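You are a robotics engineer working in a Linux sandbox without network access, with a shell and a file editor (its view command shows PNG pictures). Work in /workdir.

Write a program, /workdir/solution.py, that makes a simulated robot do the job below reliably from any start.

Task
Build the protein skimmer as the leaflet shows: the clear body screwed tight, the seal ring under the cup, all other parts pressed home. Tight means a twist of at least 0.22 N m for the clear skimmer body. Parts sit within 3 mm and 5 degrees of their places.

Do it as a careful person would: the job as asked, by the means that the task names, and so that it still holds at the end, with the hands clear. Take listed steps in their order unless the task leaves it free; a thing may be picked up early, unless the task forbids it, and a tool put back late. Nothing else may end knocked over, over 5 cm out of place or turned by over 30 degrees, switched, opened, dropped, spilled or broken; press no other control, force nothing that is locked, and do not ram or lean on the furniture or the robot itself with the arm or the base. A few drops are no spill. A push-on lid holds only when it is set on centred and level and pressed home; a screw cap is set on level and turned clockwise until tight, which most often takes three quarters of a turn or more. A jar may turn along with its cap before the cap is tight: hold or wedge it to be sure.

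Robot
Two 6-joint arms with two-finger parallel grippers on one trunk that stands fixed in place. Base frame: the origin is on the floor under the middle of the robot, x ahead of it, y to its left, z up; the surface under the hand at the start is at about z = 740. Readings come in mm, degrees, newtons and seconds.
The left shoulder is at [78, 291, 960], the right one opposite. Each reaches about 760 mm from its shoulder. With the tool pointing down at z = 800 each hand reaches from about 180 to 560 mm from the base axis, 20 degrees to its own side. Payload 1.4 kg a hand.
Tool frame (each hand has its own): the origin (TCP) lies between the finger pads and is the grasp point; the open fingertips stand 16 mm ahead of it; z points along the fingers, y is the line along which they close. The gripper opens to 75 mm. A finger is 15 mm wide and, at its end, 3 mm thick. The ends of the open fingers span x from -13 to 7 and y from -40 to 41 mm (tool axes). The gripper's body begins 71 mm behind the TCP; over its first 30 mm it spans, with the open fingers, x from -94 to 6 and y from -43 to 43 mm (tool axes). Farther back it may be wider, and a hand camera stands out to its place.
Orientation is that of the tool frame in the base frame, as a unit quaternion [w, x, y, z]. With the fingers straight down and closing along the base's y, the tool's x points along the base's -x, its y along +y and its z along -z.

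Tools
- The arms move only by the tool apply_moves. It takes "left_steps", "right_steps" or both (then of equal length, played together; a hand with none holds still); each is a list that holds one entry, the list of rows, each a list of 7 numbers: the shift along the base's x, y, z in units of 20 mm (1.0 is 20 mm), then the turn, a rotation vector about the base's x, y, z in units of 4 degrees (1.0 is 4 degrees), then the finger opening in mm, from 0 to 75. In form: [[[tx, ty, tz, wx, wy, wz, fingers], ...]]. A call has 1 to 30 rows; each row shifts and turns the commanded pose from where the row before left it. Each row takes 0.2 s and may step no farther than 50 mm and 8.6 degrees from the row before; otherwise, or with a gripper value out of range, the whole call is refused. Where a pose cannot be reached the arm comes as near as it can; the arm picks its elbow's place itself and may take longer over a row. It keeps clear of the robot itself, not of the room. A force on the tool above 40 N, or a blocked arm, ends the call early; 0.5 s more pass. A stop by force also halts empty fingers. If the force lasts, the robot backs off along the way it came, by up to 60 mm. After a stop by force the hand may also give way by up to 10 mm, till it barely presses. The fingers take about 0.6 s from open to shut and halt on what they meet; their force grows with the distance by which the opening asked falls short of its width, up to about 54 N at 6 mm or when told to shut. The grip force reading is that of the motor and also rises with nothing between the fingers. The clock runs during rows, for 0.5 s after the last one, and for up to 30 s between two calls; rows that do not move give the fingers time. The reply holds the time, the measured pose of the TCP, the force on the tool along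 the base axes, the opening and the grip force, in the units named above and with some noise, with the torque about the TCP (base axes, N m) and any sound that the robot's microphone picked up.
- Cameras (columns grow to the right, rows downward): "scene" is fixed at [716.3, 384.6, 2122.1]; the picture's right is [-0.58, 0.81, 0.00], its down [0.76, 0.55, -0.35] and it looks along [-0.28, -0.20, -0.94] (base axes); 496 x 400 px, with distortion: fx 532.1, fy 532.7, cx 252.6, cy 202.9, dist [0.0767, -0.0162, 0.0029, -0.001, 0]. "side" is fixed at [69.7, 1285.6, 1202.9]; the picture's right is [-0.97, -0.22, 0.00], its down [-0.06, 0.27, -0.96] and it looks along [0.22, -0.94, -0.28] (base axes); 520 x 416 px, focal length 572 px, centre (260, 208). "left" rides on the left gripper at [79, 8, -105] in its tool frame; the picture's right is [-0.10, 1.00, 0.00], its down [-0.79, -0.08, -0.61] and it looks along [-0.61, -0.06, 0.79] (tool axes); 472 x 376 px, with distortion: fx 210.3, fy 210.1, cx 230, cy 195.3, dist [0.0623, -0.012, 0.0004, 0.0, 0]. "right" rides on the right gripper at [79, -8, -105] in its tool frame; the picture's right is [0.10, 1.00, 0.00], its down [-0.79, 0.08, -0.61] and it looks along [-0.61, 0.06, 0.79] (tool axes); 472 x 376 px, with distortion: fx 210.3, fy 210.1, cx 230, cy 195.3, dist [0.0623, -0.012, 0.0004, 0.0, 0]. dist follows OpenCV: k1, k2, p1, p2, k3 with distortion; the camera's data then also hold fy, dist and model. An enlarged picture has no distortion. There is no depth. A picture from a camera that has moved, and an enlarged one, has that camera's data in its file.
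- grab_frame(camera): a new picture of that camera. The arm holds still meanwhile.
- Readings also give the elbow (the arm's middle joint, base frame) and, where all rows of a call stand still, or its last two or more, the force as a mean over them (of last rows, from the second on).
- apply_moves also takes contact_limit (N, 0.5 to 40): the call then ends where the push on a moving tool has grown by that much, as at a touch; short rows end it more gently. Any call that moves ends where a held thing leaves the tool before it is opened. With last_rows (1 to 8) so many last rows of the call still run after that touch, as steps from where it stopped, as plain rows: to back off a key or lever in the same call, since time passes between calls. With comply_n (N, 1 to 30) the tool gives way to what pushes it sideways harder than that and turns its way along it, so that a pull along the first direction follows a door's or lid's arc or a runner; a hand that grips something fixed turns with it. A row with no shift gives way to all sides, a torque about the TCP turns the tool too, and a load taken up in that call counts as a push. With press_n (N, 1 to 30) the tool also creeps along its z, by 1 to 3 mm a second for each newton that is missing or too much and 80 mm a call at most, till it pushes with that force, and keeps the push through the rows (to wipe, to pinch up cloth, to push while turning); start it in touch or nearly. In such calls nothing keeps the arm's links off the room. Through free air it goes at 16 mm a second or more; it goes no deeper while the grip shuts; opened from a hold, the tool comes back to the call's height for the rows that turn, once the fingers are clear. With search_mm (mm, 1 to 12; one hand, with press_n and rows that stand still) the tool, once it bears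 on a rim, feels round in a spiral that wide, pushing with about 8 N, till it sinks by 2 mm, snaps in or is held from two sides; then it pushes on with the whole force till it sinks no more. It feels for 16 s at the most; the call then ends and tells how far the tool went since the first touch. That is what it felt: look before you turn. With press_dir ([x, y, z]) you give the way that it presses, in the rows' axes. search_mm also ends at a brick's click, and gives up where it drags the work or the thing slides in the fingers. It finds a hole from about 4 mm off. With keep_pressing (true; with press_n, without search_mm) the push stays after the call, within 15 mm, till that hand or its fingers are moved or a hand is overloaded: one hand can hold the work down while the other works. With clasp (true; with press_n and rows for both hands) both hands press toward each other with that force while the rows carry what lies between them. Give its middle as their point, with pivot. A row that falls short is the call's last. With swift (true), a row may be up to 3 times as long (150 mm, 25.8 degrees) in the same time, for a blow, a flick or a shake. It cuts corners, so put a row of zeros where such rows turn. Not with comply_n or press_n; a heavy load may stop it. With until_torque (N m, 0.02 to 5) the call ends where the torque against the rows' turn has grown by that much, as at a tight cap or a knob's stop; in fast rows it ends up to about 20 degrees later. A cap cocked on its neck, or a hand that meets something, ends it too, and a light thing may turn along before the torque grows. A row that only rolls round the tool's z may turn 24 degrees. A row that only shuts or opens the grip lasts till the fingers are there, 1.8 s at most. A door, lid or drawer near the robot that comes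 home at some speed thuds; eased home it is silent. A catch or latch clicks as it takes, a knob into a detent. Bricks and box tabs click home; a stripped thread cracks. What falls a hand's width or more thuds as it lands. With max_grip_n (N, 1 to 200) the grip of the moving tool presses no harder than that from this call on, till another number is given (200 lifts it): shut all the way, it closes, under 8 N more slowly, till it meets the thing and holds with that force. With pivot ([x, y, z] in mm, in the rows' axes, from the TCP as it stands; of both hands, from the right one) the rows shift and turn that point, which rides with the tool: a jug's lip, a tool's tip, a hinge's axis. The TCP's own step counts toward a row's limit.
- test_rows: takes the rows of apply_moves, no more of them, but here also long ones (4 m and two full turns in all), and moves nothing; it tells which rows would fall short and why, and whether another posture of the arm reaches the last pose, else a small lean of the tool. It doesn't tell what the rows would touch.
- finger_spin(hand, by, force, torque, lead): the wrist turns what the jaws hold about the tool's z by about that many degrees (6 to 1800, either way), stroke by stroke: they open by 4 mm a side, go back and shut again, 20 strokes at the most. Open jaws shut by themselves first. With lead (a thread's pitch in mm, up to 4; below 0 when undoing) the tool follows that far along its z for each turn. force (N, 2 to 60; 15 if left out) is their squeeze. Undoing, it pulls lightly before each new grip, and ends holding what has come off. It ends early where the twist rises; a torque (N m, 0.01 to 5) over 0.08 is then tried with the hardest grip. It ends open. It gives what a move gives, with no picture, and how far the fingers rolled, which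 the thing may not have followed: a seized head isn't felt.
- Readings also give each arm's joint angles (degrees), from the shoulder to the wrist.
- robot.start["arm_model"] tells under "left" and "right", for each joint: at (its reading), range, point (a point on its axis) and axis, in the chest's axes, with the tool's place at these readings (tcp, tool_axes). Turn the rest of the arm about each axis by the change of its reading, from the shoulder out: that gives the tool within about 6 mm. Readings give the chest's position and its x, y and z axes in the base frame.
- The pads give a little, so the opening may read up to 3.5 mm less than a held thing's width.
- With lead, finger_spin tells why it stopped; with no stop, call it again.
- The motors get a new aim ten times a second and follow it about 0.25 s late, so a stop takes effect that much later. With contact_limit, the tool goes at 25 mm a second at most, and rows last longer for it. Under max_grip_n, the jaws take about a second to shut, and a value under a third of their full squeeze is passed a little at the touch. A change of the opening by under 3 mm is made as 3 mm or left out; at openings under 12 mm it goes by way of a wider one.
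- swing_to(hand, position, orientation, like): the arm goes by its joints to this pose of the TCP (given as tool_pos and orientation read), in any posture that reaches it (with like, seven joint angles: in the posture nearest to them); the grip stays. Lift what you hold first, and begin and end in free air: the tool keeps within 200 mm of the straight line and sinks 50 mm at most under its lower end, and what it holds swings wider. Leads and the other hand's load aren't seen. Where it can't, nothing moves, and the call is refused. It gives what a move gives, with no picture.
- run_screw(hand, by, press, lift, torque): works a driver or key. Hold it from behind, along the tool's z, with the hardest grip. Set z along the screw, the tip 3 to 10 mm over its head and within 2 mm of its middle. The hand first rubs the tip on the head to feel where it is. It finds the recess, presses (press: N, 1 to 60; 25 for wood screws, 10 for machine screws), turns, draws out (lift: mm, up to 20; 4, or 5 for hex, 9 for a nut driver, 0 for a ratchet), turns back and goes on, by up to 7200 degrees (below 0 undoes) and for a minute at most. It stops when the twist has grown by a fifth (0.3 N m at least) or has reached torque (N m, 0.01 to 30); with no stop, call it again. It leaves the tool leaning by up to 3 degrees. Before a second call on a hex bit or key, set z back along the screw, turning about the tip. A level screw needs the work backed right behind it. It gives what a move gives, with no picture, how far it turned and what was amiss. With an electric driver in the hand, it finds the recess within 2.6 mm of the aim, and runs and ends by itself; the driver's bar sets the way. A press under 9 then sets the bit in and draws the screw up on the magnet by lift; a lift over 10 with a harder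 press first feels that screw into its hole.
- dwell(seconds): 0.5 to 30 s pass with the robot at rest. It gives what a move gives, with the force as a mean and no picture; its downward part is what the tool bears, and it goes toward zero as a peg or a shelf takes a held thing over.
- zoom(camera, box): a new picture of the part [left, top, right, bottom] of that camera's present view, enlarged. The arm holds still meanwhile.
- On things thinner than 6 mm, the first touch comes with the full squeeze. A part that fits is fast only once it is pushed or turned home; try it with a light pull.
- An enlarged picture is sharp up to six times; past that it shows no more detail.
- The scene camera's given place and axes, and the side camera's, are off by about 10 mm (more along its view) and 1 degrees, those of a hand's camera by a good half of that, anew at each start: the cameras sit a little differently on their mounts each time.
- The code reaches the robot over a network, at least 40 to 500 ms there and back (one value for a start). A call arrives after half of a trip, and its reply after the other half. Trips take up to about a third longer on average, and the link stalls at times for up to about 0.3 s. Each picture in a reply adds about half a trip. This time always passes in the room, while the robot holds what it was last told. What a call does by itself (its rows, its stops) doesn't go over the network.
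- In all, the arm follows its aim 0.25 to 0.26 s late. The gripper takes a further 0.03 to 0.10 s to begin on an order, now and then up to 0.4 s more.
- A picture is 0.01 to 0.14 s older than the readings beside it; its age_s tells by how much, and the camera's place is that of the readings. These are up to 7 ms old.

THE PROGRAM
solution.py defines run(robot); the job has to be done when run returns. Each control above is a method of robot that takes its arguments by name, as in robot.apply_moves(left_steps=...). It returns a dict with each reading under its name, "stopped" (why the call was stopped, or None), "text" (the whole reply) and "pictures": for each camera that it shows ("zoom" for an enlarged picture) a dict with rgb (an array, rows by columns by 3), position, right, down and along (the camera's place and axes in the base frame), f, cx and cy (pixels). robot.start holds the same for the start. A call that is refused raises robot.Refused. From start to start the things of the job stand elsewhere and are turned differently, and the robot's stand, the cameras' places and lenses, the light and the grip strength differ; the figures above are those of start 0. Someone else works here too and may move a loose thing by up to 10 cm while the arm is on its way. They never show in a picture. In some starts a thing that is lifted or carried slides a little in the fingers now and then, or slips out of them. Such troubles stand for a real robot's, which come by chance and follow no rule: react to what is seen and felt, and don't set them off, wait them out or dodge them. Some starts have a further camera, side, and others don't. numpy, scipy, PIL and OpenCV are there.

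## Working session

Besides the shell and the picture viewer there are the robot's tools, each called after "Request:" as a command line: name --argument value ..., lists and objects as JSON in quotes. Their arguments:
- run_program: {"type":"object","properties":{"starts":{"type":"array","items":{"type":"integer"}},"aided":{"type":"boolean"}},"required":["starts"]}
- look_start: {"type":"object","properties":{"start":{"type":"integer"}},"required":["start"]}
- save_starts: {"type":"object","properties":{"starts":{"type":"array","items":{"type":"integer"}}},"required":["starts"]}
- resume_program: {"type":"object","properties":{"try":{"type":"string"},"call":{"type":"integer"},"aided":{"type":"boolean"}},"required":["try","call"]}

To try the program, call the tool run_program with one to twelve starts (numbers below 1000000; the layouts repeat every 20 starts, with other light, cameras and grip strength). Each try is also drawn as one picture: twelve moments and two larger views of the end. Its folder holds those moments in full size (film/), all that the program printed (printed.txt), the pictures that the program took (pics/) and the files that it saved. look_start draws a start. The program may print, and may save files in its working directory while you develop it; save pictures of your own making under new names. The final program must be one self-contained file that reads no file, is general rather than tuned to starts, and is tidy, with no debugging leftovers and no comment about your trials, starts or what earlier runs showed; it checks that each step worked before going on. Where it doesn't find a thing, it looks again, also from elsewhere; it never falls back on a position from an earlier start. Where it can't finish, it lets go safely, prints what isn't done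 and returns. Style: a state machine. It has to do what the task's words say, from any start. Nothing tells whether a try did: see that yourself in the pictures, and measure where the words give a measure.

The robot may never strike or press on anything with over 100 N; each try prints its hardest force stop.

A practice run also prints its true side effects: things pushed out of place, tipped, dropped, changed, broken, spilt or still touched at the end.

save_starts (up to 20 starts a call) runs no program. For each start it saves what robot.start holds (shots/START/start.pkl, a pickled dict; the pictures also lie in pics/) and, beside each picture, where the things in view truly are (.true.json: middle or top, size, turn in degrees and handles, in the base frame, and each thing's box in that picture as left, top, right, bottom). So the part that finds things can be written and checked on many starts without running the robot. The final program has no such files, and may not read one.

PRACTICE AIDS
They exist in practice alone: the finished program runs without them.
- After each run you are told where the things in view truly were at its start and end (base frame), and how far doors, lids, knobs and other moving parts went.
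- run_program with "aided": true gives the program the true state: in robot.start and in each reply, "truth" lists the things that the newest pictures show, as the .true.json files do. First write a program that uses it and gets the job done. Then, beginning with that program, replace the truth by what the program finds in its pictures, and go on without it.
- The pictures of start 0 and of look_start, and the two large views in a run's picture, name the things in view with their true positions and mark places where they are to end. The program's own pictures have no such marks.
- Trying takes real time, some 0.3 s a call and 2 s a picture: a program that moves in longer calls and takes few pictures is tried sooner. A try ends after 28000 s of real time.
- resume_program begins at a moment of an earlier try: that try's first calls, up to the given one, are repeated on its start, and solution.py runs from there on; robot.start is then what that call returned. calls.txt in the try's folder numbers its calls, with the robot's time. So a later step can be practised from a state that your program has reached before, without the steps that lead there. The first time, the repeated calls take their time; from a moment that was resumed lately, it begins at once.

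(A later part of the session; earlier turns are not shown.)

```bash
cd /workdir && wc -l src/*.py && cat build.sh dev.sh tr.sh && ls tmp/*.py exp/ runs | head -100
```

```text
   209 src/a_geom.py
   202 src/b_solids.py
   103 src/c_shapes.py
   229 src/d_vision.py
   160 src/e_search.py
   204 src/f_belief.py
   185 src/g_arm.py
   165 src/h_eyes.py
   353 src/i_plan.py
   539 src/j_job.py
   132 src/z_dev.py
  2481 total
#!/bin/bash
# usage: build.sh file... -> solution.py
cd /workdir; for f in "$@"; do cat $f; echo; echo; done | sed -e :a -e '/^\n*$/{$d;N;ba' -e '}' > solution.py; python3 -c "import ast;ast.parse(open('/workdir/solution.py').read())"
#!/bin/bash
# usage: dev.sh 'python option lines' -> solution.py with the development wrapper
cd /workdir; python3 - "$1" <<'P'
import sys
open('tmp/z.py','w').write(open('src/z_dev.py').read().replace('#OPTIONS',sys.argv[1]))
P
./build.sh src/[a-y]_*.py tmp/z.py
#!/bin/bash
# tr.sh run from to [grep -v pattern]
awk -v a=$2 -v b=$3 '{n=substr($1,2)+0} n>=a&&n<=b' runs/$1/trace.txt | grep -v -E "${4:-zzzz}" | sed -E 's/ +/ /g; s/\[ /[/g; s/ \]/]/g; s/ wall [0-9]+ cpu [0-9]+//; s/ ~ apply//; s/ o look/ o/; s/ o glance/ g/; s/\.00\b//g; s/ t[0-9]+ / /; s/[a-z]+-(; |$)//g; s/\.([],]| )/\1/g; s/\.0([],])/\1/g' | awk '/^\[[0-9]+\] misfit/{printf " m%s", substr($0,index($0,"misfit")+6); next} {printf "%s%s", (NR>1?"\n":""), substr($0,1,200)} END{print ""}'
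tmp/ba.py
tmp/bar.py
tmp/base1.py
tmp/base2.py
tmp/base3.py
tmp/cal.py
tmp/col.py
tmp/d_old.py
tmp/e.py
tmp/e1.py
tmp/ed.py
tmp/ev.py
tmp/find.py
tmp/find2.py
tmp/fing.py
tmp/fing2.py
tmp/fk.py
tmp/fr.py
tmp/fr2.py
tmp/hand.py
tmp/job.py
tmp/k.py
tmp/kin.py
tmp/kin2.py
tmp/kin3.py
tmp/kin4.py
tmp/lay.py
tmp/leaf.py
tmp/leaf2.py
tmp/mos.py
tmp/ov.py
tmp/parts.py
tmp/plan.py
tmp/r1.py
tmp/sheet.py
tmp/stiff.py
tmp/stiff2.py
tmp/sub.py
tmp/t1.py
tmp/tru.py
tmp/x.py
tmp/z.py

exp/:
common.py
dev.py
e1.py
e2.py
e3.py
e4.py
e5.py
e6.py
e7.py
e8.py

runs:
002_start4
003_start4
004_start4
005_start4
006_start4
007_start4
008_start4
009_start0
009_start1
009_start10
009_start11
009_start2
009_start3
009_start4
009_start5
009_start6
009_start7
009_start8
009_start9
010_start12
010_start13
010_start14
010_start15
010_start16
010_start17
010_start18
010_start19
011_start14
011_start6
012_start0
012_start14
012_start6
013_start0
013_start14
013_start6
014_start0
014_start14
014_start6
015_start14
016_start14
017_start14
018_start0
018_start14
018_start6
```

```bash
cd /workdir && cat src/i_plan.py
```

```text
# ------------------------------------------------------------------ planning

PINCH = vec(-1, 0, 8)  # the middle of the finger pads
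FINGER_END = [(-5, 0, 18), (7, 0, 18)]  # its corners, as they touch things


class Grasp(NamedTuple):
    """Where a part can be pinched."""
    height: float  # on its axis
    width: float  # of what lies between the pads
    shallow: float = 0.0  # how much nearer to the fingertips than the middle of the pads
    dip: float = 0.0  # how much deeper the fingertips then go, unless they meet what the part lies on
    out: float = 0.0  # how far off the axis, for a part that is taken by its wall
    x: float = 0.0  # where that axis is in the part
    makeshift: bool = False  # good only for moving the part about on the table

    @property
    def opening(self):
        return min(75.0, self.width + 17)

    def hold(self, turn, lean=0.0, sign=1):
        """The tool's pose in the part's frame."""
        pinch = pose(self.x * EX + self.height * EZ) @ spin(2, turn) @ pose(np.multiply.outer(sign * self.out, EY))
        return pinch @ spin(1, math.pi - lean) @ pose(-PINCH - EZ * self.shallow)


class Seat(NamedTuple):
    """Where a part goes. Heights are those of its origin in the frame of the part that takes it."""
    onto: str
    x: float
    home: float
    mouth: float  # where the two first meet
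    clear: float  # where it has passed all that it goes over
    radius: float  # of the joint
    drop: float = 0.0  # how far above home it is let go


GRASPS = {
    "base": [Grasp(44, 20), Grasp(37, 28, x=DRAIN_X, makeshift=True), Grasp(60, 18, x=PUMP_X, makeshift=True)],
    "plate": [Grasp(14.5, 18), Grasp(17, 18)],
    "body": [Grasp(130.5, 38), Grasp(132, 38), Grasp(102, 44, makeshift=True),
             Grasp(4.5, 4.7, shallow=3, out=36.6, makeshift=True)],
    "ring": [Grasp(2, 4.2, shallow=9, dip=1.5, out=22)],
    "cup": [Grasp(46, 59)],
    "lid": [Grasp(20, 13), Grasp(22, 13)],
    "pipe": [Grasp(98, 20)],
    "knob": [Grasp(14, 28), Grasp(18, 28)],
    "tube": [Grasp(80, 7.8, shallow=5, dip=1.5)],
    "muffler": [Grasp(27, 26), Grasp(21, 26, shallow=3.5, makeshift=True)],
}
COLLAR = Grasp(119, 49)  # round the collar on the body's neck, which carries the ring
SEATS = {"plate": Seat("base", 0, 48, 62, 62, 5), "body": Seat("base", 0, 34, 45, 68, 34),
         "ring": Seat("body", 0, 117, 135, 135, 19, 24), "cup": Seat("body", 0, 121, 135, 135, 19),
         "lid": Seat("cup", 0, 55, 61.6, 61.6, 26), "pipe": Seat("base", DRAIN_X, 28, 44, 44, 10),
         "knob": Seat("pipe", 0, 99, 114.4, 114.4, 10), "tube": Seat("base", PUMP_X, 50, 66, 66, 4),
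         "muffler": Seat("tube", 0, 86, 100, 100, 4)}
BACK_OFF, LEAST_BACK_OFF, LIFT, HOVER = 45.0, 18.0, 40.0, 16.0


class Move(NamedTuple):
    """An arm takes a part with its tool at `hold` in the part's frame, and brings it to `goal`, or else home."""
    side: str
    grasp: Grasp
    hold: np.ndarray
    goal: Optional[np.ndarray]


def backed(T, distance):
    return T @ pose((0, 0, -distance))


def upright(T):
    """The same pose of a round thing, with its y level."""
    return pose(T[:3, 3]) @ spin(2, azimuth(T[:3, 2]) if T[2, 2] < 0.99 else 0.0) @ spin(1, angle_between(T[:3, 2], EZ))


def home_pose(name, base):
    """Where a part belongs if the base stands at a pose."""
    if name == "base":
        return base
    return home_pose(SEATS[name].onto, base) @ pose((SEATS[name].x, 0, SEATS[name].home))


class Planner:
    """Chooses grasps, places and ways that the arms can manage without touching anything."""

    def __init__(self, parts, arms):
        self.parts, self.arms = parts, arms
        self.near_edge = 300.0
        self.mishaps = []  # tool poses at which something has gone wrong

    def obstacles(self, *without):
        return [TRUNK] + [part for part in self.parts.values()
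                          if part.known and part.name not in without and not isinstance(part.parent, Linkage)]

    def other(self, arm):
        return self.arms["right" if arm.side == "left" else "left"]

    @staticmethod
    def gaps(arm, q, things, opening=None, laden=True, most=60.0):
        """The room that an arm has at each of some joint readings, to the things and to the table."""
        centres, radii = arm.balls(q, opening, laden)
        radii = radii + 4 * (radii > 12.6)
        turret = (norm(centres - SHOULDER[arm.side]) - radii)[..., :-Arm.LINK_BALLS].min(-1) - 85
        return np.minimum(clearance(centres, radii, things, most), turret), (centres[..., 2] - radii).min(-1) - TABLE

    def effort(self, arm, tools, things, grasp, rise):
        """How awkward each tool pose is to come to, along the fingers and from above; infinite if it can't be."""
        costs = np.full(len(tools), np.inf)
        q = arm.linkage.solve(np.stack([tools, backed(tools, BACK_OFF / 2), backed(tools, BACK_OFF),
                                        shifted(tools, EZ * rise)], 1))
        room = joint_room(q).min(1) / DEG
        fine = np.flatnonzero(room > 2.5)
        if len(fine):
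            around, under = (g.min(1) for g in self.gaps(arm, q[fine], things, grasp.opening, False, 16))
            around = np.minimum(around, self.gaps(arm, q[fine, 0], things, grasp.width, False, 16)[0] + 1)
            cost = (np.maximum(10 - room[fine], 0) / 5) ** 2 + (np.maximum(16 - around, 0) / 7) ** 2 \
                + ((q[fine, 0, 4:] / (100 * DEG)) ** 2).sum(1) * 0.5
            costs[fine] = np.where((around > 2.5) & (under > 0.3), cost, np.inf)
        return costs

    def misgivings(self, tools):
        """What speaks against tool poses besides the effort: jaws that are not level, and mishaps nearby."""
        return 20 * tools[:, 2, 1] ** 2 + sum(1.5 * (gap(tools, T)[0] < 50) * (gap(tools, T)[1] < 25 * DEG)
                                              for T in self.mishaps)

    def stances(self, name, T, things, fitting=False):
        """The ways to hold a part that is at T: for each arm and kind of hold, the cost and the best hold."""
        found, rise, leans = {}, LIFT, range(-170, 181, 10)
        if fitting:
            seat = SEATS[name]
            T, rise = shifted(T, seat.drop * EZ), seat.clear - seat.home + HOVER
            leans = [0] if name == "body" else range(-50, 51, 10)
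        for rank, grasp in enumerate(GRASPS[name]):
            if fitting and grasp.makeshift:
                continue
            kinds = np.array(list(itertools.product(leans, (1, -1) if grasp.out else (1,), range(0, 360, 15))))
            tools = (upright(T) if name in ROUND else T) @ grasp.hold(kinds[:, 2] * DEG, kinds[:, 0] * DEG, kinds[:, 1])
            sound = (tools[:, 2, 2] < (0.2 if name == "body" else -0.4)) & (np.abs(tools[:, 2, 1]) < 0.72)
            hand = hand_balls(round(grasp.width + 5))
            sound[sound] = clearance(at(tools[sound], hand[:, :3]), hand[:, 3], [Thing(SHAPES[name], T)], 2) > 1.2
            kinds, tools = kinds[sound], tools[sound]
            steep = np.arccos(-tools[:, 2, 2].clip(-1, 1)) / ((22 if fitting else 45) * DEG)
            extra = steep ** 2 + self.misgivings(tools) + 0.2 * rank + 1.5 * grasp.makeshift
            for arm in self.arms.values():
                costs = self.effort(arm, tools, things, grasp, rise) + extra
                for k in np.argsort(costs)[:np.isfinite(costs).sum()]:
                    kind = (arm.side, grasp, *kinds[k, :2 if name in ROUND else 3])
                    found.setdefault(kind, (costs[k], inv(T) @ tools[k]))
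        return found

    def stages(self, name, things):
        """Poses in which a part can rest at roomy spots: some in easy reach of each arm, some in reach of both."""
        grid = np.stack(np.meshgrid(np.arange(max(self.near_edge + 55, 260), 560, 25), np.arange(-475.0, 480, 25)), -1)
        grid = grid.reshape(-1, 2)
        column = np.stack([np.c_[grid, np.full(len(grid), TABLE + z)] for z in (8, 50, 100)], 1)
        room = np.minimum(clearance(column, 0.0, things, 120), grid[:, 0] - self.near_edge + 30)
        left, right = (norm(grid - shoulder[:2]) for shoulder in SHOULDER.values())
        spots = []
        for far in (np.abs(left - 320), np.abs(right - 320), np.maximum(left, right) - 380) * 2:
            merit = room - 0.35 * far - sum(200 * (norm(grid - spot) < 70) for spot in spots)
            spots.append(grid[np.where(room > 45, merit, merit - 500).argmax()])
        poses = [resting(name, slant, yaw * DEG, spot) for spot in spots
                 for slant in RESTS[name] if slant < 120
                 for yaw in (range(0, 360, 30) if slant or name not in ROUND else (0,))]
        return [T for T in poses if clearance(at(T, skin(name)[:, :3]), 2.0, things) > 18]

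    def next_move(self, name):
        """The first move of the cheapest series of moves that brings a part home."""
        part, things = self.parts[name], self.obstacles(name, "holder" if name == "ring" else None)
        home = self.stances(name, home_pose(name, self.parts["base"].T), things, fitting=True)
        starts = self.stances(name, part.T, things)

        def link(here, there):
            shared = [key for key in here if key in there]
            return min(((3 + here[key][0] + there[key][0], key) for key in shared), default=(np.inf, None))

        best, key = link(starts, home)
        goal = None
        if best > 7:
            stages = self.stages(name, self.obstacles(name))
            ways = [self.stances(name, T, things) for T in stages]
            rolls = [3.0 * (T[2, 2] < 0.9) for T in stages]
            remaining = [roll + link(way, home)[0] for way, roll in zip(ways, rolls)]
            for _ in range(2):
                onward = sorted(range(len(ways)), key=remaining.__getitem__)[:30]
                remaining = [min([remaining[i]] + [rolls[i] + link(way, ways[k])[0] + remaining[k] for k in onward])
                             for i, way in enumerate(ways)]
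            for T, way, rest in zip(stages, ways, remaining):
                cost, first = link(starts, way)
                if cost + rest < best:
                    best, key, goal = cost + rest, first, T
        if key is None:
            raise Trouble(f"there is no way to bring the {name} home")
        self.cost = best
        return Move(*key[:2], starts[key][1], goal)

    def lay_by(self, arm, grasp):
        """A move that sets the held part down as it is held."""
        stages = self.stages(arm.held.name, self.obstacles())
        costs = [self.placing(arm, grasp, T, LIFT)[0] + 3.0 * (T[2, 2] < 0.9) for T in stages]
        if min(costs, default=np.inf) == np.inf:
            raise Trouble(f"there is no place to set the {arm.held.name} down")
        return Move(arm.side, grasp, inv(arm.held.local), stages[np.argmin(costs)])

    def site_cost(self, site, names):
        """How awkward it is to take these parts, and to fit them, with the base at a site."""
        cost = 0.0
        built = [Thing(SHAPES[name], home_pose(name, site)) for name in ["base", *SEATS] if name not in names]
        for k, name in enumerate(names):
            things = self.obstacles(*(n for n in ["base", *SEATS] if n not in names[k + 1:])) + built
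            homes = self.stances(name, home_pose(name, site), things, fitting=True)
            starts = self.stances(name, self.parts[name].T, things)
            direct = min((starts[key][0] + homes[key][0] for key in starts if key in homes), default=np.inf)
            staged = 5 + sum(min((c for c, _ in ways.values()), default=50) for ways in (starts, homes))
            cost += min(direct, staged)
            built.append(Thing(SHAPES[name], home_pose(name, site)))
        return cost

    def base_move(self, names):
        """A move that brings the base to where these parts can be fitted more easily, if that is worth it."""
        base, things = self.parts["base"], self.obstacles("base")
        sites = np.array([standing(x, y, yaw=yaw * DEG) for x in range(270, 480, 15) for y in range(-200, 201, 20)
                          for yaw in range(0, 360, 15)])
        shell = at(sites, skin("base")[::2, :3])
        inside = shell[..., 0].min(1) > self.near_edge + 15
        sites, shell = sites[inside], shell[inside]
        room = clearance(shell, 0.0, things)
        reach = np.array([norm(sites[:, :2, 3] - shoulder[:2]) for shoulder in SHOULDER.values()])
        rough = (np.maximum(reach - 390, 0) ** 2).sum(0) / 2500 + (np.maximum(reach.min(0) - 390, 0) / 20) ** 2 \
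            + ((60 - room) / 25) ** 2 + 1.5 * (1 - sites[:, 1, 0])
        starts = self.stances("base", base.T, things)
        best, move, tried = self.site_cost(base.T, names) - 3, None, []
        for site in sites[np.argsort(np.where(room > 14, rough, np.inf))[:min(300, (room > 14).sum())]]:
            if any(gap(site, other)[0] < 45 and gap(site, other)[1] < 40 * DEG for other in tried):
                continue
            tried.append(site)
            ends = self.stances("base", site, things)
            cost, key = min(((starts[key][0] + ends[key][0], key) for key in starts if key in ends), default=(99, None))
            cost += self.site_cost(site, names) if key else np.inf
            if cost < best:
                best, move = cost, Move(*key[:2], starts[key][1], site)
            if len(tried) >= (6 if best < 60 else 20):
                break
        self.cost = best
        return move

    def placing(self, arm, grasp, goal, rise):
        """The cost and the best tool pose to bring the held part to a goal; a round part may be spun for it."""
        part = arm.held
        turns = np.arange(0, 360, 5) * DEG if part.name in ROUND else np.zeros(1)
        tools = goal @ spin(2, turns) @ inv(part.local)
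        costs = self.effort(arm, tools, self.obstacles(), grasp, rise) + self.misgivings(tools)
        return costs.min(), tools[costs.argmin()]

    def sweep(self, arm, tool, seat, step):
        """Tool poses, a step apart, as far as the arm can turn about a seat's axis; half a turn at most."""
        tools = seat @ spin(2, np.arange(0, math.pi / abs(step)) * step) @ inv(seat) @ tool
        q, lifted = arm.linkage.solve(np.array([tools, backed(tools, LEAST_BACK_OFF)]))
        around = self.gaps(arm, q, self.obstacles("body", "plate"), GRASPS["body"][0].opening, False)[0]
        room = np.min([joint_room(q) / DEG - 5, joint_room(lifted) / DEG - 2, around - 10], 0)
        jumps = np.abs(np.diff(q, axis=0)).max(1) > 4 * abs(step)
        return tools[:1 + np.r_[jumps | (room[1:] < 0) & (room[1:] <= room[:-1]), True].argmax()]

    def astride(self, jaws):
        """A move that brings the fingers round the body's collar, closing as nearly along a direction as may be."""
        turns, leans = np.array(list(itertools.product(range(0, 360, 15), range(-20, 21, 10)))).T * DEG
        holds = COLLAR.hold(turns, leans)
        tools = self.parts["body"].T @ holds
        extra = (leans / (15 * DEG)) ** 2 - 8 * (tools[:, :3, 1] @ jaws) ** 2
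        costs = np.array([self.effort(arm, tools, self.obstacles("body", "ring"), COLLAR, LIFT) + extra
                          for arm in self.arms.values()])
        if costs.min() == np.inf:
            raise Trouble("no hand can reach the body's neck")
        side, k = np.unravel_index(costs.argmin(), costs.shape)
        return Move(list(self.arms)[side], COLLAR, holds[k], None)

    def way_out(self, arm):
        """A tool pose close by that gets an arm clear, if there is one: back along the fingers, or up with a load."""
        tools = [shifted(arm.T, LIFT * EZ), backed(arm.T, BACK_OFF)][::1 if arm.held else -1]
        tools = np.array(tools + [blend(arm.T, T, 0.5) for T in tools])
        q = arm.linkage.solve(tools)
        things = self.obstacles() + [self.other(arm).bulk()]
        least = min(20, *self.gaps(arm, arm.q, things))
        fine = (joint_room(q) > DEG) & (np.minimum(*self.gaps(arm, q, things)) > least)
        return tools[fine.argmax()] if fine.any() else None

    def lookout(self, arm, point, marks, worker_q):
        """Joint readings from which an arm's camera sees marks around a point, across the working camera's view."""
        worker = self.other(arm)
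        busy = [worker.bulk(q) for q in worker_q]
        bearing, rise, distance, skew = np.array(list(itertools.product(
            np.arange(0, 360, 15) * DEG, vec(14, 26, 40) * DEG, (220, 290, 380), vec(-25, 0, 25) * DEG))).T
        eyes = point + distance[:, None] * (heading(bearing) * np.cos(rise)[:, None] + EZ * np.sin(rise)[:, None])
        mount = vec(79, 0, -105)
        q = arm.linkage.solve(tool_pose(eyes, bearing + math.pi + skew, 72 * DEG - rise) @ pose(-mount))
        fine = np.flatnonzero(joint_room(q) > 4 * DEG)
        around, under = self.gaps(arm, q[fine], self.obstacles() + busy, 75)
        fine = fine[np.minimum(around, under) > 35]
        own = at(worker.linkage.chain(worker_q[0])[0], mount) - point
        costs = 2 * np.cos(bearing - azimuth(own)) ** 2 + distance / 200 + rise + np.abs(skew)
        fingers = Thing(worker.fingers.shape, worker.linkage.chain(worker_q[0])[0])
        centres, radii = worker.balls(worker_q[0], laden=False)
        hiding = self.obstacles() + [fingers, Thing([Balls(centres[radii > 12.6], radii[radii > 12.6])], np.eye(4))]
        fine = fine[np.argsort(costs[fine])[:60]]
        for k in fine:
            costs[k] += 8 * np.mean(cast(hiding, eyes[k], unit(marks - eyes[k]))[0] < norm(marks - eyes[k]) - 2)
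        return q[fine[np.argsort(costs[fine])[:3]]]

    def route(self, arm, goal):
        """Joint readings by way of which an arm comes to a goal with room to spare."""
        things = self.obstacles() + [self.other(arm).bulk()]
        ends = np.array([arm.q, goal])
        nodes = list(ends)
        for q in ends:
            T = arm.linkage.chain(q)[0]
            inward = unit((SHOULDER[arm.side] - T[:3, 3]) * LEVEL)
            nodes += [arm.linkage.solve(shifted(T, EZ * up + inward * back))
                      for up, back in ((50, 0), (110, 0), (40, 90), (120, 80), (200, 50), (220, 150))]
        for yaw in np.linspace(*ends[:, 0], 4):
            nodes += [arm.linkage.solve(tool_pose(SHOULDER[arm.side] + heading(yaw) * out + EZ * up, yaw, lean * DEG))
                      for out, up, lean in ((200, 40, 0), (260, 140, 25), (380, 190, 55))]
        nodes = np.array(nodes)
        nodes[2:] = nodes[2:].clip(JOINT_LOW + 5 * DEG, JOINT_HIGH - 5 * DEG)
        apart = norm((nodes[:, None] - nodes) * vec(420, 420, 360, 240, 190, 90))
        at_ends = np.minimum(*self.gaps(arm, ends, things))

        def price(a, b):
            q = np.linspace(nodes[a], nodes[b], 2 + int(apart[a, b] / 18))
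            room = np.minimum(*self.gaps(arm, q, things))
            from_ends = norm((q[:, None] - ends) * vec(420, 420, 360, 240, 190, 90))
            if (room < np.minimum((at_ends - 3 + 0.1 * from_ends).min(1), 24)).any():
                return np.inf
            return 40 + apart[a, b] * (1 + np.mean((np.maximum(45 - room, 0) / 15) ** 2))

        queue, done = [(0.0, 0.0, [0], True)], set()
        while queue:
            _, spent, path, priced = heapq.heappop(queue)
            node = path[-1]
            if node in done:
                continue
            if not priced:
                spent += price(path[-2], node)
                if np.isfinite(spent):
                    heapq.heappush(queue, (spent + apart[node, 1], spent, path, True))
            elif node == 1:
                return nodes[path[1:]]
            else:
                done.add(node)
                for onward in set(range(len(nodes))) - done:
                    guess = spent + 40 + apart[node, onward] + apart[onward, 1]
                    heapq.heappush(queue, (guess, spent, path + [onward], False))
        raise Trouble(f"there is no free way for the {arm.side} arm")
```

```bash
cd /workdir && sed -n 1,290p src/j_job.py
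```

```text
# ------------------------------------------------------------------ the job

SEARCH_ORDER = ("leaflet", "base", "holder", "ring", "tube", "body", "muffler", "lid", "plate", "knob", "cup", "pipe")
IN_HOLDER = {"ring": (RING_X, 0, 19), "tube": (TUBE_X, 0, 10)}
LOOKOUTS = ((290, 250, -15, 0), (350, 130, -85, 10), (340, 330, 35, 5), (330, 200, -20, 25))  # x, y, facing, lean
FAR_LOOKOUTS = ((420, 440, 15, 10), (440, 200, -15, 15), (280, 480, 60, 5), (250, 60, -70, 0))
PUSHES = (10, 17, 24, 30, 34)  # N
SCREW_STEP, PITCH = 3 * DEG, 3.0
SCREW_PUSH, HOLD_DOWN = 10.0, 28.0  # N at first and at most; the push keeps the base from turning along
SNUG, FIRM, TIGHT = 0.17, 0.33, 0.42  # N m as read, which includes up to 0.08 of friction in the wrist
MOST_TRIES, MOST_STROKES = 14, 20  # for one step of the leaflet


class Assembly:
    """The state machine. Each state is a method that returns the next one; Trouble leads to `recover`.

    survey > calibrate > explore > choose > reach > close_in > grasp
    grasp > set_down > choose                        to turn a part or to pass it to the other arm
    grasp > line_up > press or slip_on > release > choose
    grasp > line_up > set_on > screw <> regrip > release > choose
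    close_in > tamp > release > choose               if the ring hangs on the neck
    choose > finish
    """

    def __init__(self, robot):
        self.robot = robot
        belief = Belief()
        self.parts = {name: Part(belief, name) for name in SHAPES}
        self.arms = {side: Arm(robot, belief, side) for side in SHOULDER}
        self.eyes = Eyes(robot, belief, self.parts, self.arms)
        self.planner = Planner(self.parts, self.arms)
        self.todo = list(SEATS)
        self.tally = collections.Counter()  # of tries, troubles, pushes and strokes in the present step
        self.calibrated = self.sited = False
        self.part, self.arm, self.helper, self.move = self.parts["base"], self.arms["left"], None, None

    def run(self, state=None):
        state = state or self.survey
        while state:
            try:
                state = state()
            except (Trouble, self.robot.Refused) as trouble:
                print(f"{state.__name__}: {trouble}")
                self.tally.update(("tries", "troubles"))
                state = self.recover if self.tally["tries"] < MOST_TRIES else self.give_up

    # ---- moving

    def go(self, arm, T):
        arm.travel(self.planner.route(arm, arm.linkage.solve(T)))

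    def park(self, arm):
        goal = joints(arm.side, tool_pose((150, 520 * arm.sign, 1020), -15 * DEG * arm.sign, 22 * DEG))
        if np.abs(arm.q - goal).max() > 5 * DEG:
            arm.travel(self.planner.route(arm, goal))

    def go_to_lookout(self, arm, x, y, facing, lean):
        self.go(arm, tool_pose((x, y * arm.sign, 1000), facing * DEG * arm.sign, lean * DEG))

    def post_helper(self, tool, rise):
        """The other hand takes up a place from which it sees the joint from the side."""
        helper, seat = self.planner.other(self.arm), SEATS[self.part.name]
        mouth = self.seat(seat.mouth)
        marks = at(mouth, heading(np.arange(8) * 45 * DEG) * (seat.radius + 6) + 2 * EZ)
        postures = self.arm.linkage.solve(np.array([tool, shifted(tool, rise * EZ), backed(tool, BACK_OFF)]))
        helper.opening, self.helper = 75.0, None
        for q in self.planner.lookout(helper, mouth[:3, 3], marks, postures):
            with contextlib.suppress(Trouble):
                helper.travel(self.planner.route(helper, q))
                self.eyes.glance(helper.side)
                self.helper = helper
                return
        self.park(helper)

    def draw_back(self):
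        """Draws the hand back along its fingers, as far as the joints allow."""
        tools = np.array([backed(self.arm.T, far) for far in np.linspace(BACK_OFF, LEAST_BACK_OFF, 4)])
        fine = joint_room(self.arm.linkage.solve(tools[:-1])) > 2 * DEG
        self.arm.glide(tools[np.r_[fine, True].argmax()], step=6.0)

    def bear(self, start, end):
        """Changes the push on the part, along the axis of its seat, from one force to another."""
        goal = self.on_axis()
        forces = np.linspace(start, end, 2 + int(abs(end - start) / 3))[1:]
        self.arm.trace([self.tool_for(goal)] * len(forces), -forces[:, None] * goal[:3, 2], goal[:3, 3])

    # ---- the part and its seat

    def seat(self, height=None):
        """The pose of the part on the axis of its seat: at home, or at a height."""
        seat = SEATS[self.part.name]
        return self.parts[seat.onto].T @ pose((seat.x, 0, seat.home if height is None else height))

    def misfit(self):
        """How far the part is beside the axis of its seat, how far above home, and how far tilted in degrees."""
        local = inv(self.seat()) @ self.part.T
        return vec(norm(local[:2, 3]), local[2, 3], angle_between(local[:3, 2], EZ) / DEG)

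    def entered(self):
        """Whether the part has gone in at the mouth of its seat."""
        seat = SEATS.get(self.part.name)
        return bool(seat) and (np.abs(self.misfit()) < (5, seat.mouth - seat.home - 2.5, 10)).all()

    def overhang(self):
        """How far the fingertips stand out below the held part."""
        return max(0.0, -at(inv(self.part.local), FINGER_END)[:, 2].min())

    def aligned(self, goal):
        """The part's pose at a goal; a round part keeps its spin."""
        part = self.part
        return pose(goal[:3, 3], turn_onto(part.axis, goal[:3, 2]) @ part.T[:3, :3]) if part.name in ROUND else goal

    def tool_for(self, goal):
        return self.aligned(goal) @ inv(self.part.local)

    def on_axis(self):
        """The pose on the axis of the seat that is nearest to the part."""
        return self.aligned(self.seat(SEATS[self.part.name].home + self.misfit()[1]))

    # ---- looking

    def watch(self, camera, part):
        """Makes sure that a thing is where it is thought to be."""
        if part.slant > 45:
            part.jostle(0.7, DEG)
        if self.eyes.look(camera, [part])[part.name] == MISSING:
            raise Trouble(f"the {part.name} is not where it was")

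    def look_about(self):
        """The working hand takes its bearings, and the scene camera checks on loose things that it misses."""
        for name, result in self.eyes.glance(self.arm.side).items():
            if result == MISSING and not self.parts[name].parent and not self.tally["troubles"]:
                self.watch("scene", self.parts[name])

    def missing(self):
        return [self.parts[name] for name in SEARCH_ORDER if not self.parts[name].known]

    def seek(self, camera, view):
        """Looks for the missing things: in the holder, on their seats and all over the table."""
        search = Search(view)
        for part in self.missing():
            places = [("holder", IN_HOLDER[part.name])] if part.name in IN_HOLDER else []
            if part is self.part and part.name in self.todo:
                seat = SEATS[part.name]
                places.append((seat.onto, (seat.x, 0, seat.home + 2)))
            if part.known or any(self.eyes.finds_on(camera, part, self.parts[on], place) for on, place in places):
                continue
            if part.name in self.todo or part.name not in SEATS:
                self.eyes.finds_on_table(camera, part, search)
        return search

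    def allow_slide(self, shift, turn):
        """The held part may have slid between the pads."""
        T = self.arm.T
        droop = turn if self.move.grasp.out else 0.2 * DEG
        self.part.loosen((shift, 0.1, shift), (droop, turn, 0.2 * DEG), T[:3, :3], at(T, PINCH))

    def check_load(self):
        """Finds out how the part lies in the fingers."""
        for shift, turn in ((1, 2 * DEG), (3, 9 * DEG)):
            self.allow_slide(shift, turn)
            if self.eyes.look(self.arm.side, [self.arm.fingers, self.part])[self.part.name] != MISSING:
                return

    def measure(self, closely):
        """Looks at the part and its seat with both hands' cameras, and tells whether any sees the part."""
        seat = SEATS[self.part.name]
        onto = self.parts[seat.onto]
        rim = heading(np.arange(8) * 45 * DEG) * seat.radius
        points = np.vstack([at(self.seat(seat.mouth - 8), rim), at(self.part.T, rim + 8 * EZ), at(self.part.T, rim)])
        if not closely:
            points = np.vstack([at(thing.T, thing.corners()) for thing in (onto, self.part)])
        things = [self.parts["base"]] * (seat.onto != "base") + [onto, self.part]
        seen = [self.eyes.look(arm.side, things, points, 8.0) for arm in (self.arm, self.helper) if arm]
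        results = {view[onto.name] for view in seen}
        if MISSING in results and SEEN not in results and not any(view["base"] == SEEN for view in seen):
            raise Trouble(f"the {onto.name} is not where it was")
        return any(view[self.part.name] == SEEN for view in seen)

    # ---- gripping

    def take_hold(self):
        """Shuts the fingers on the part, which centres it between them."""
        arm, part, grasp = self.arm, self.part, self.move.grasp
        arm.grip(0)
        if not 0.8 * grasp.width - 1.5 < arm.width < grasp.width + 2.5:
            raise Trouble(f"the fingers have missed the {part.name}")
        arm.held, arm.held_width = part, arm.width
        part.hand_over(arm.linkage)
        part.loosen((1, 3, 0.5), 2 * DEG, arm.T[:3, :3], at(arm.T, PINCH))
        jaws = arm.T[:3, 1]
        pinched = at(part.T, EX * grasp.x + EZ * at(inv(part.local), PINCH + EZ * grasp.shallow)[2])
        pinched += jaws * math.copysign(grasp.out, jaws @ (arm.T[:3, 3] - pinched))
        centred = turned(part.T, turn_onto(part.axis, unit(part.axis - jaws * (jaws @ part.axis))), pinched)
        part.pin(shifted(centred, jaws * (jaws @ (arm.T[:3, 3] - pinched))), pinched, (50, 0.4, 50),
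                 (0.7 * DEG, 1, 0.7 * DEG), arm.T[:3, :3], arm.linkage)

    def let_go(self, parent):
        self.arm.held = None
        self.part.hand_over(parent)
        self.arm.grip(self.move.grasp.opening)

    # ---- states: finding things

    def survey(self):
        """With the arms out of the way: makes sure of the known things, and searches for the others."""
        for arm in self.arms.values():
            self.park(arm)
        for name in SEARCH_ORDER:
            part = self.parts[name]
            if part.known and part is not self.arm.held and (name in self.todo or name not in SEATS):
                part.jostle(3, 3 * DEG)
                if self.eyes.look("scene", [part])[name] == MISSING:
                    part.forget()
        self.sited &= self.parts["base"].known
        if self.missing():
            self.planner.near_edge = self.seek("scene", self.eyes.overview("scene")).near_edge()
        return self.explore if self.calibrated else self.calibrate

    def calibrate(self):
        """Each hand looks at its fingers, and at the table from a few postures."""
        for arm in self.arms.values():
            tips = at(arm.T, [(x, y, z) for x, z in ((7, 16), (-40, -25)) for y in (-45, 45)])
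            for _ in range(2):
                self.eyes.look(arm.side, [arm.fingers], tips)
            lost = True
            for lookout in LOOKOUTS:
                self.go_to_lookout(arm, *lookout)
                lost = not self.eyes.glance(arm.side, lost) and lost
            if lost:
                raise Trouble(f"the {arm.side} hand's camera finds nothing")
            self.park(arm)
        self.calibrated = True
        return self.explore

    def explore(self):
        """Searches from elsewhere for what the scene camera has not found: from the side, and by the hands."""
        def complete():
            return all(self.parts[name].known for name in ["base", *self.todo])

        if not complete() and "side" in self.eyes.cameras and self.eyes.glance("side", lost=True):
            self.seek("side", self.eyes.overview("side"))
        for arm in self.arms.values():
            for lookout in LOOKOUTS + FAR_LOOKOUTS:
                if not complete():
                    self.go_to_lookout(arm, *lookout)
                    self.eyes.glance(arm.side)
                    self.seek(arm.side, self.eyes.cameras[arm.side].view())
            self.park(arm)
        return self.choose

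    # ---- states: taking a part

    def choose(self):
        """Decides what to move next, with which arm, and where to."""
        if not self.todo:
            return self.finish
        self.tally["tries"] += 1
        if self.tally["tries"] > MOST_TRIES:
            return self.give_up
        for name in ("base", self.todo[0]):
            if not self.parts[name].known:
                raise Trouble(f"the {name} is nowhere to be seen")
        bare = "plate" in self.todo and self.parts["plate"].parent is not self.parts["base"]
        move = self.planner.base_move(self.todo) if bare and not self.sited else None
        self.sited = move is None
        if self.arm.held:
            return self.line_up if self.sited and self.move.goal is None else self.put_by
        if self.todo[0] == "ring" and self.parts["ring"].parent is self.parts["body"]:
            jaws = heading(azimuth(self.parts["ring"].axis) + self.tally["tamps"] // 2 * 60 * DEG)
            self.part, self.move = self.parts["body"], self.planner.astride(jaws)
        else:
            self.part = self.parts["base" if move else self.todo[0]]
            self.move = move or self.planner.next_move(self.part.name)
        self.arm, self.helper = self.arms[self.move.side], None
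        return self.reach

    def reach(self):
        """Brings the open fingers around the part, looking at it on the way."""
        arm, part, hold = self.arm, self.part, self.move.hold
        self.park(self.planner.other(arm))
        arm.opening = self.move.grasp.opening
        high = shifted(backed(part.T @ hold, BACK_OFF), LIFT * EZ)
        if joint_room(arm.linkage.solve(high)) > 3 * DEG:
            self.go(arm, high)
            self.look_about()
            self.watch(arm.side, part)
        self.go(arm, backed(part.T @ hold, BACK_OFF))
        self.watch(arm.side, part)
        goal = backed(part.T @ hold, 26)
```

```bash
cd /workdir && sed -n 290,540p src/j_job.py
```

```text
        goal = backed(part.T @ hold, 26)
        arm.settle(goal, at(goal, PINCH), goal[:3, 2], (2, 3), tries=2)
        self.watch(arm.side, part)
        arm.glide(backed(part.T @ hold, 4), step=3.0)
        return self.close_in

    def close_in(self):
        """Puts the pads right where they are to pinch."""
        arm, part = self.arm, self.part
        for _ in range(3):
            goal = part.T @ self.move.hold
            arm.settle(goal, at(goal, PINCH), goal[:3, 2], (1.3, 1.2))
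            self.watch(arm.side, part)
            if (arm.miss(part.T @ self.move.hold, at(goal, PINCH), goal[:3, 2]) < (2.0, 1.8)).all():
                break
        if self.move.grasp.dip:
            arm.glide(shifted(part.T @ self.move.hold, -self.move.grasp.dip * EZ), step=1.0)
        return self.tamp if self.move.grasp == COLLAR else self.grasp

    def grasp(self):
        """Takes the part and lifts it, unless it is in its seat already."""
        entered = self.entered()
        self.take_hold()
        self.arm.heard = ""
        if entered:
            return self.screw if self.part.name == "body" else self.press
        self.arm.glide(shifted(self.arm.T, LIFT * EZ), step=5.0)
        self.check_load()
        return self.line_up if self.move.goal is None else self.set_down

    def put_by(self):
        """Finds a place for a part that can't go where it was meant to."""
        self.move = self.planner.lay_by(self.arm, self.move.grasp)
        return self.set_down

    def set_down(self):
        """Stands or lays the part on the table."""
        arm, part, goal = self.arm, self.part, self.move.goal
        cost, tool = self.planner.placing(arm, self.move.grasp, goal, LIFT)
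        if cost == np.inf:
            return self.put_by
        self.go(arm, shifted(tool, (LIFT - 5) * EZ))
        self.check_load()
        self.look_about()
        tool = self.tool_for(goal)
        arm.settle(shifted(tool, 10 * EZ), at(goal, middle(part.name)), -EZ, (2, 2))
        arm.glide(shifted(tool, -2 * EZ), step=2.0)
        self.let_go(None)
        self.draw_back()
        self.sited |= part.name == "base"
        part.loosen(2, 3 * DEG, pivot=part.middle)
        part.pin(part.rest_pose(), part.middle, (50, 50, 0.2), (0.2 * DEG, 0.2 * DEG, 1))
        if part.slant > 45:
            part.jostle(8, 6 * DEG)
            self.eyes.look("scene", [part])
        self.watch(arm.side, part)
        return self.choose

    # ---- states: fitting it

    def line_up(self):
        """Brings the part just over its seat, guided by both hands' cameras."""
        arm, part, seat = self.arm, self.part, SEATS[self.part.name]
        rise = seat.clear - seat.home + HOVER
        cost, tool = self.planner.placing(arm, self.move.grasp, self.seat(seat.home + seat.drop), rise)
        if cost == np.inf:
            return self.put_by
        self.go(arm, shifted(tool, rise * EZ))
        self.check_load()
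        self.watch(arm.side, self.parts["base"])
        self.post_helper(tool, rise)
        self.allow_slide(1, 2 * DEG)
        self.measure(False)
        if seat.clear > seat.mouth:
            self.hover(seat.clear + 4, 2.0)
        self.hover(seat.mouth + self.overhang() + 4, 0.8)
        return {"body": self.set_on, "ring": self.slip_on}.get(part.name, self.press)

    def hover(self, height, tolerance):
        """Holds the part on the axis of its seat at a height."""
        arm = self.arm
        for _ in range(4):
            goal = self.seat(height)
            arm.settle(self.tool_for(goal), goal[:3, 3], -goal[:3, 2], (tolerance, 2.5))
            self.allow_slide(0.3, 0.5 * DEG)
            if not self.measure(True):
                self.check_load()
            goal = self.seat(height)
            if arm.miss(self.tool_for(goal), goal[:3, 3], goal[:3, 2])[0] < 1.3 * tolerance:
                return

    def press(self):
        """Pushes the part home, harder and harder till it snaps in."""
        arm, force = self.arm, 0
        arm.glide(self.tool_for(self.seat()), step=1.5)
        if not self.entered():
            return self.feel
        for more in PUSHES:
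            if "snap" in arm.heard:
                break
            self.bear(force, more)
            force = more
        self.bear(force, 0)
        self.tally["pushes"] += 1
        if "snap" not in arm.heard and self.tally["pushes"] < 2:
            raise Trouble(f"the {self.part.name} has not snapped in")
        return self.release

    def feel(self):
        """The part bears on the rim of its seat, so it feels round for the way in."""
        arm = self.arm
        self.bear(0, 0)
        arm.send([joints(arm.side, arm.command)] * 3, press_n=8, search_mm=5, press_dir=[0.0, 0.0, -1.0])
        arm.pin_command()
        if self.misfit()[1] > SEATS[self.part.name].mouth - SEATS[self.part.name].home - 2.5:
            raise Trouble(f"the {self.part.name} does not go in")
        self.allow_slide(2, 3 * DEG)
        self.part.pin(self.on_axis(), self.part.origin, (0.3, 0.3, 9), 1, other=self.parts["base"])
        return self.press

    def slip_on(self):
        """Lowers the ring till the inner fingertip is on the neck's rim; from there it falls into place."""
        self.arm.glide(self.tool_for(self.seat(SEATS["ring"].mouth + self.overhang() - 1.5)), step=1.0)
        return self.release

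    def tamp(self):
        """The fingers centre the ring by closing on the collar below it, and then push it down from the rim."""
        arm, tool = self.arm, self.part.T @ self.move.hold
        self.part = self.parts["ring"]
        self.tally["tamps"] += 1
        arm.grip(COLLAR.width - 2)
        arm.grip(60)
        over = shifted(tool, 36 * EZ)
        arm.glide(over, step=4.0)
        arm.settle(over, at(over, PINCH), -EZ, (1, 2))
        for opening, rise in ((36, 24), (41, 12)):
            arm.grip(opening)
            arm.glide(shifted(tool, rise * EZ), step=1.5)
        return self.release

    def set_on(self):
        """Lowers the body on to its thread."""
        self.arm.glide(self.tool_for(self.seat(SEATS["body"].home + 4)), step=1.5)
        self.measure(True)
        if not self.entered():
            raise Trouble("the body does not go on to its thread")
        self.park(self.planner.other(self.arm))
        self.helper = None
        return self.screw

    def screw(self):
        """One clockwise stroke. Toward the end of the thread it goes step by step, reading the twist after each."""
        arm, seat, push = self.arm, self.on_axis(), SCREW_PUSH
        self.tally["strokes"] += 1
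        if self.tally["strokes"] % MOST_STROKES == 0:
            raise Trouble("the body does not get tight")
        tools = self.planner.sweep(arm, self.tool_for(seat), seat, -SCREW_STEP)[1:]
        free = (min(self.misfit()[1], 4.5) - 1.8) / PITCH * 2 * math.pi / SCREW_STEP
        self.bear(0, push)
        while len(tools):
            count = int(np.clip(free, 1, 15))
            arm.trace(tools[:count], -push * seat[:3, 2], seat[:3, 3])
            tools, free, twist = tools[count:], free - count, arm.torque @ seat[:3, 2]
            self.tally["firm"] += twist > FIRM
            if twist > TIGHT or self.tally["firm"] > 3:
                self.bear(push, 0)
                return self.release
            if twist > SNUG:
                free, push = 0, min(push + 5, HOLD_DOWN)
        self.bear(push, 0)
        return self.regrip

    def regrip(self):
        """The open fingers go back round the body for the next stroke."""
        arm, part, base = self.arm, self.part, self.parts["base"]

        def straight_over():
            spun = azimuth((inv(part.T) @ arm.T)[:3, 0]) + math.pi
            return part.T @ GRASPS["body"][0].hold(spun)

        self.let_go(base)
        part.loosen(3, 2 * DEG)
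        part.pin(self.on_axis(), part.origin, (0.2, 0.2, 9), (0.2 * DEG, 0.2 * DEG, 9), other=base)
        base.jostle(1.5, 3 * DEG)
        arm.trace(self.planner.sweep(arm, shifted(straight_over(), 3 * EZ), part.T, 7 * DEG))
        self.measure(False)
        goal = straight_over()
        arm.settle(goal, at(goal, PINCH), goal[:3, 2], (1.2, 1.5))
        self.take_hold()
        return self.screw

    def release(self):
        """Lets go of the part and checks where it sits."""
        part, onto = self.part, self.parts[SEATS[self.part.name].onto]
        self.let_go(onto)
        self.draw_back()
        self.parts["base"].jostle(*((2, 6 * DEG) if part.name == "body" else (1, 0.7 * DEG)))
        if part.name == "ring":
            self.watch(self.arm.side, onto)
            askew = self.seat(127) @ spin(2, np.arange(0, 360, 45) * DEG) @ spin(1, 18 * DEG)
            part.put(self.eyes.likeliest(self.arm.side, part, [self.seat(), *askew]), onto)
        part.loosen((1, 1, 3), 2 * DEG)
        seen = [self.measure(closely) for closely in (False, True)]
        if not any(seen) or (np.abs(self.misfit()) > ((4, 4, 6) if "snap" in self.arm.heard else (3, 2.5, 5))).any():
            if part.name == "ring" and self.tally["tamps"] < 4:
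                return self.choose
            raise Trouble(f"the {part.name} does not sit as it should")
        part.pin(self.aligned(self.seat()), part.origin, 0.3, (0.3 * DEG, 0.3 * DEG, 9), other=onto)
        self.todo.remove(part.name)
        self.tally.clear()
        self.planner.mishaps.clear()
        return self.choose

    # ---- states: trouble and the end

    def recover(self):
        """Gets the working hand clear. It leaves a part that is in its seat, and keeps one that is not."""
        arm, self.helper = self.arm, None
        self.planner.mishaps.append(arm.T)
        for each in self.arms.values():
            each.pin_command()
        if arm.held and self.entered():
            self.let_go(self.parts[SEATS[self.part.name].onto])
            self.part.loosen(1, 2 * DEG)
        elif self.move and not arm.held:
            arm.grip(max(arm.opening, self.move.grasp.opening))
        way_out = self.planner.way_out(arm)
        if way_out is not None:
            arm.glide(way_out, step=6.0)
        return self.survey

    def give_up(self):
        """Sets down what is held and takes the hands away."""
        with contextlib.suppress(Trouble, self.robot.Refused):
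            self.recover()
        for _ in range(3):
            with contextlib.suppress(Trouble, self.robot.Refused):
                if self.arm.held:
                    self.put_by()()
        return self.finish

    def finish(self):
        for arm in self.arms.values():
            with contextlib.suppress(Trouble, self.robot.Refused):
                self.park(arm)
        print("Not fitted: " + ", ".join(self.todo) if self.todo else "The skimmer is built.")


def run(robot):
    Assembly(robot).run()
```

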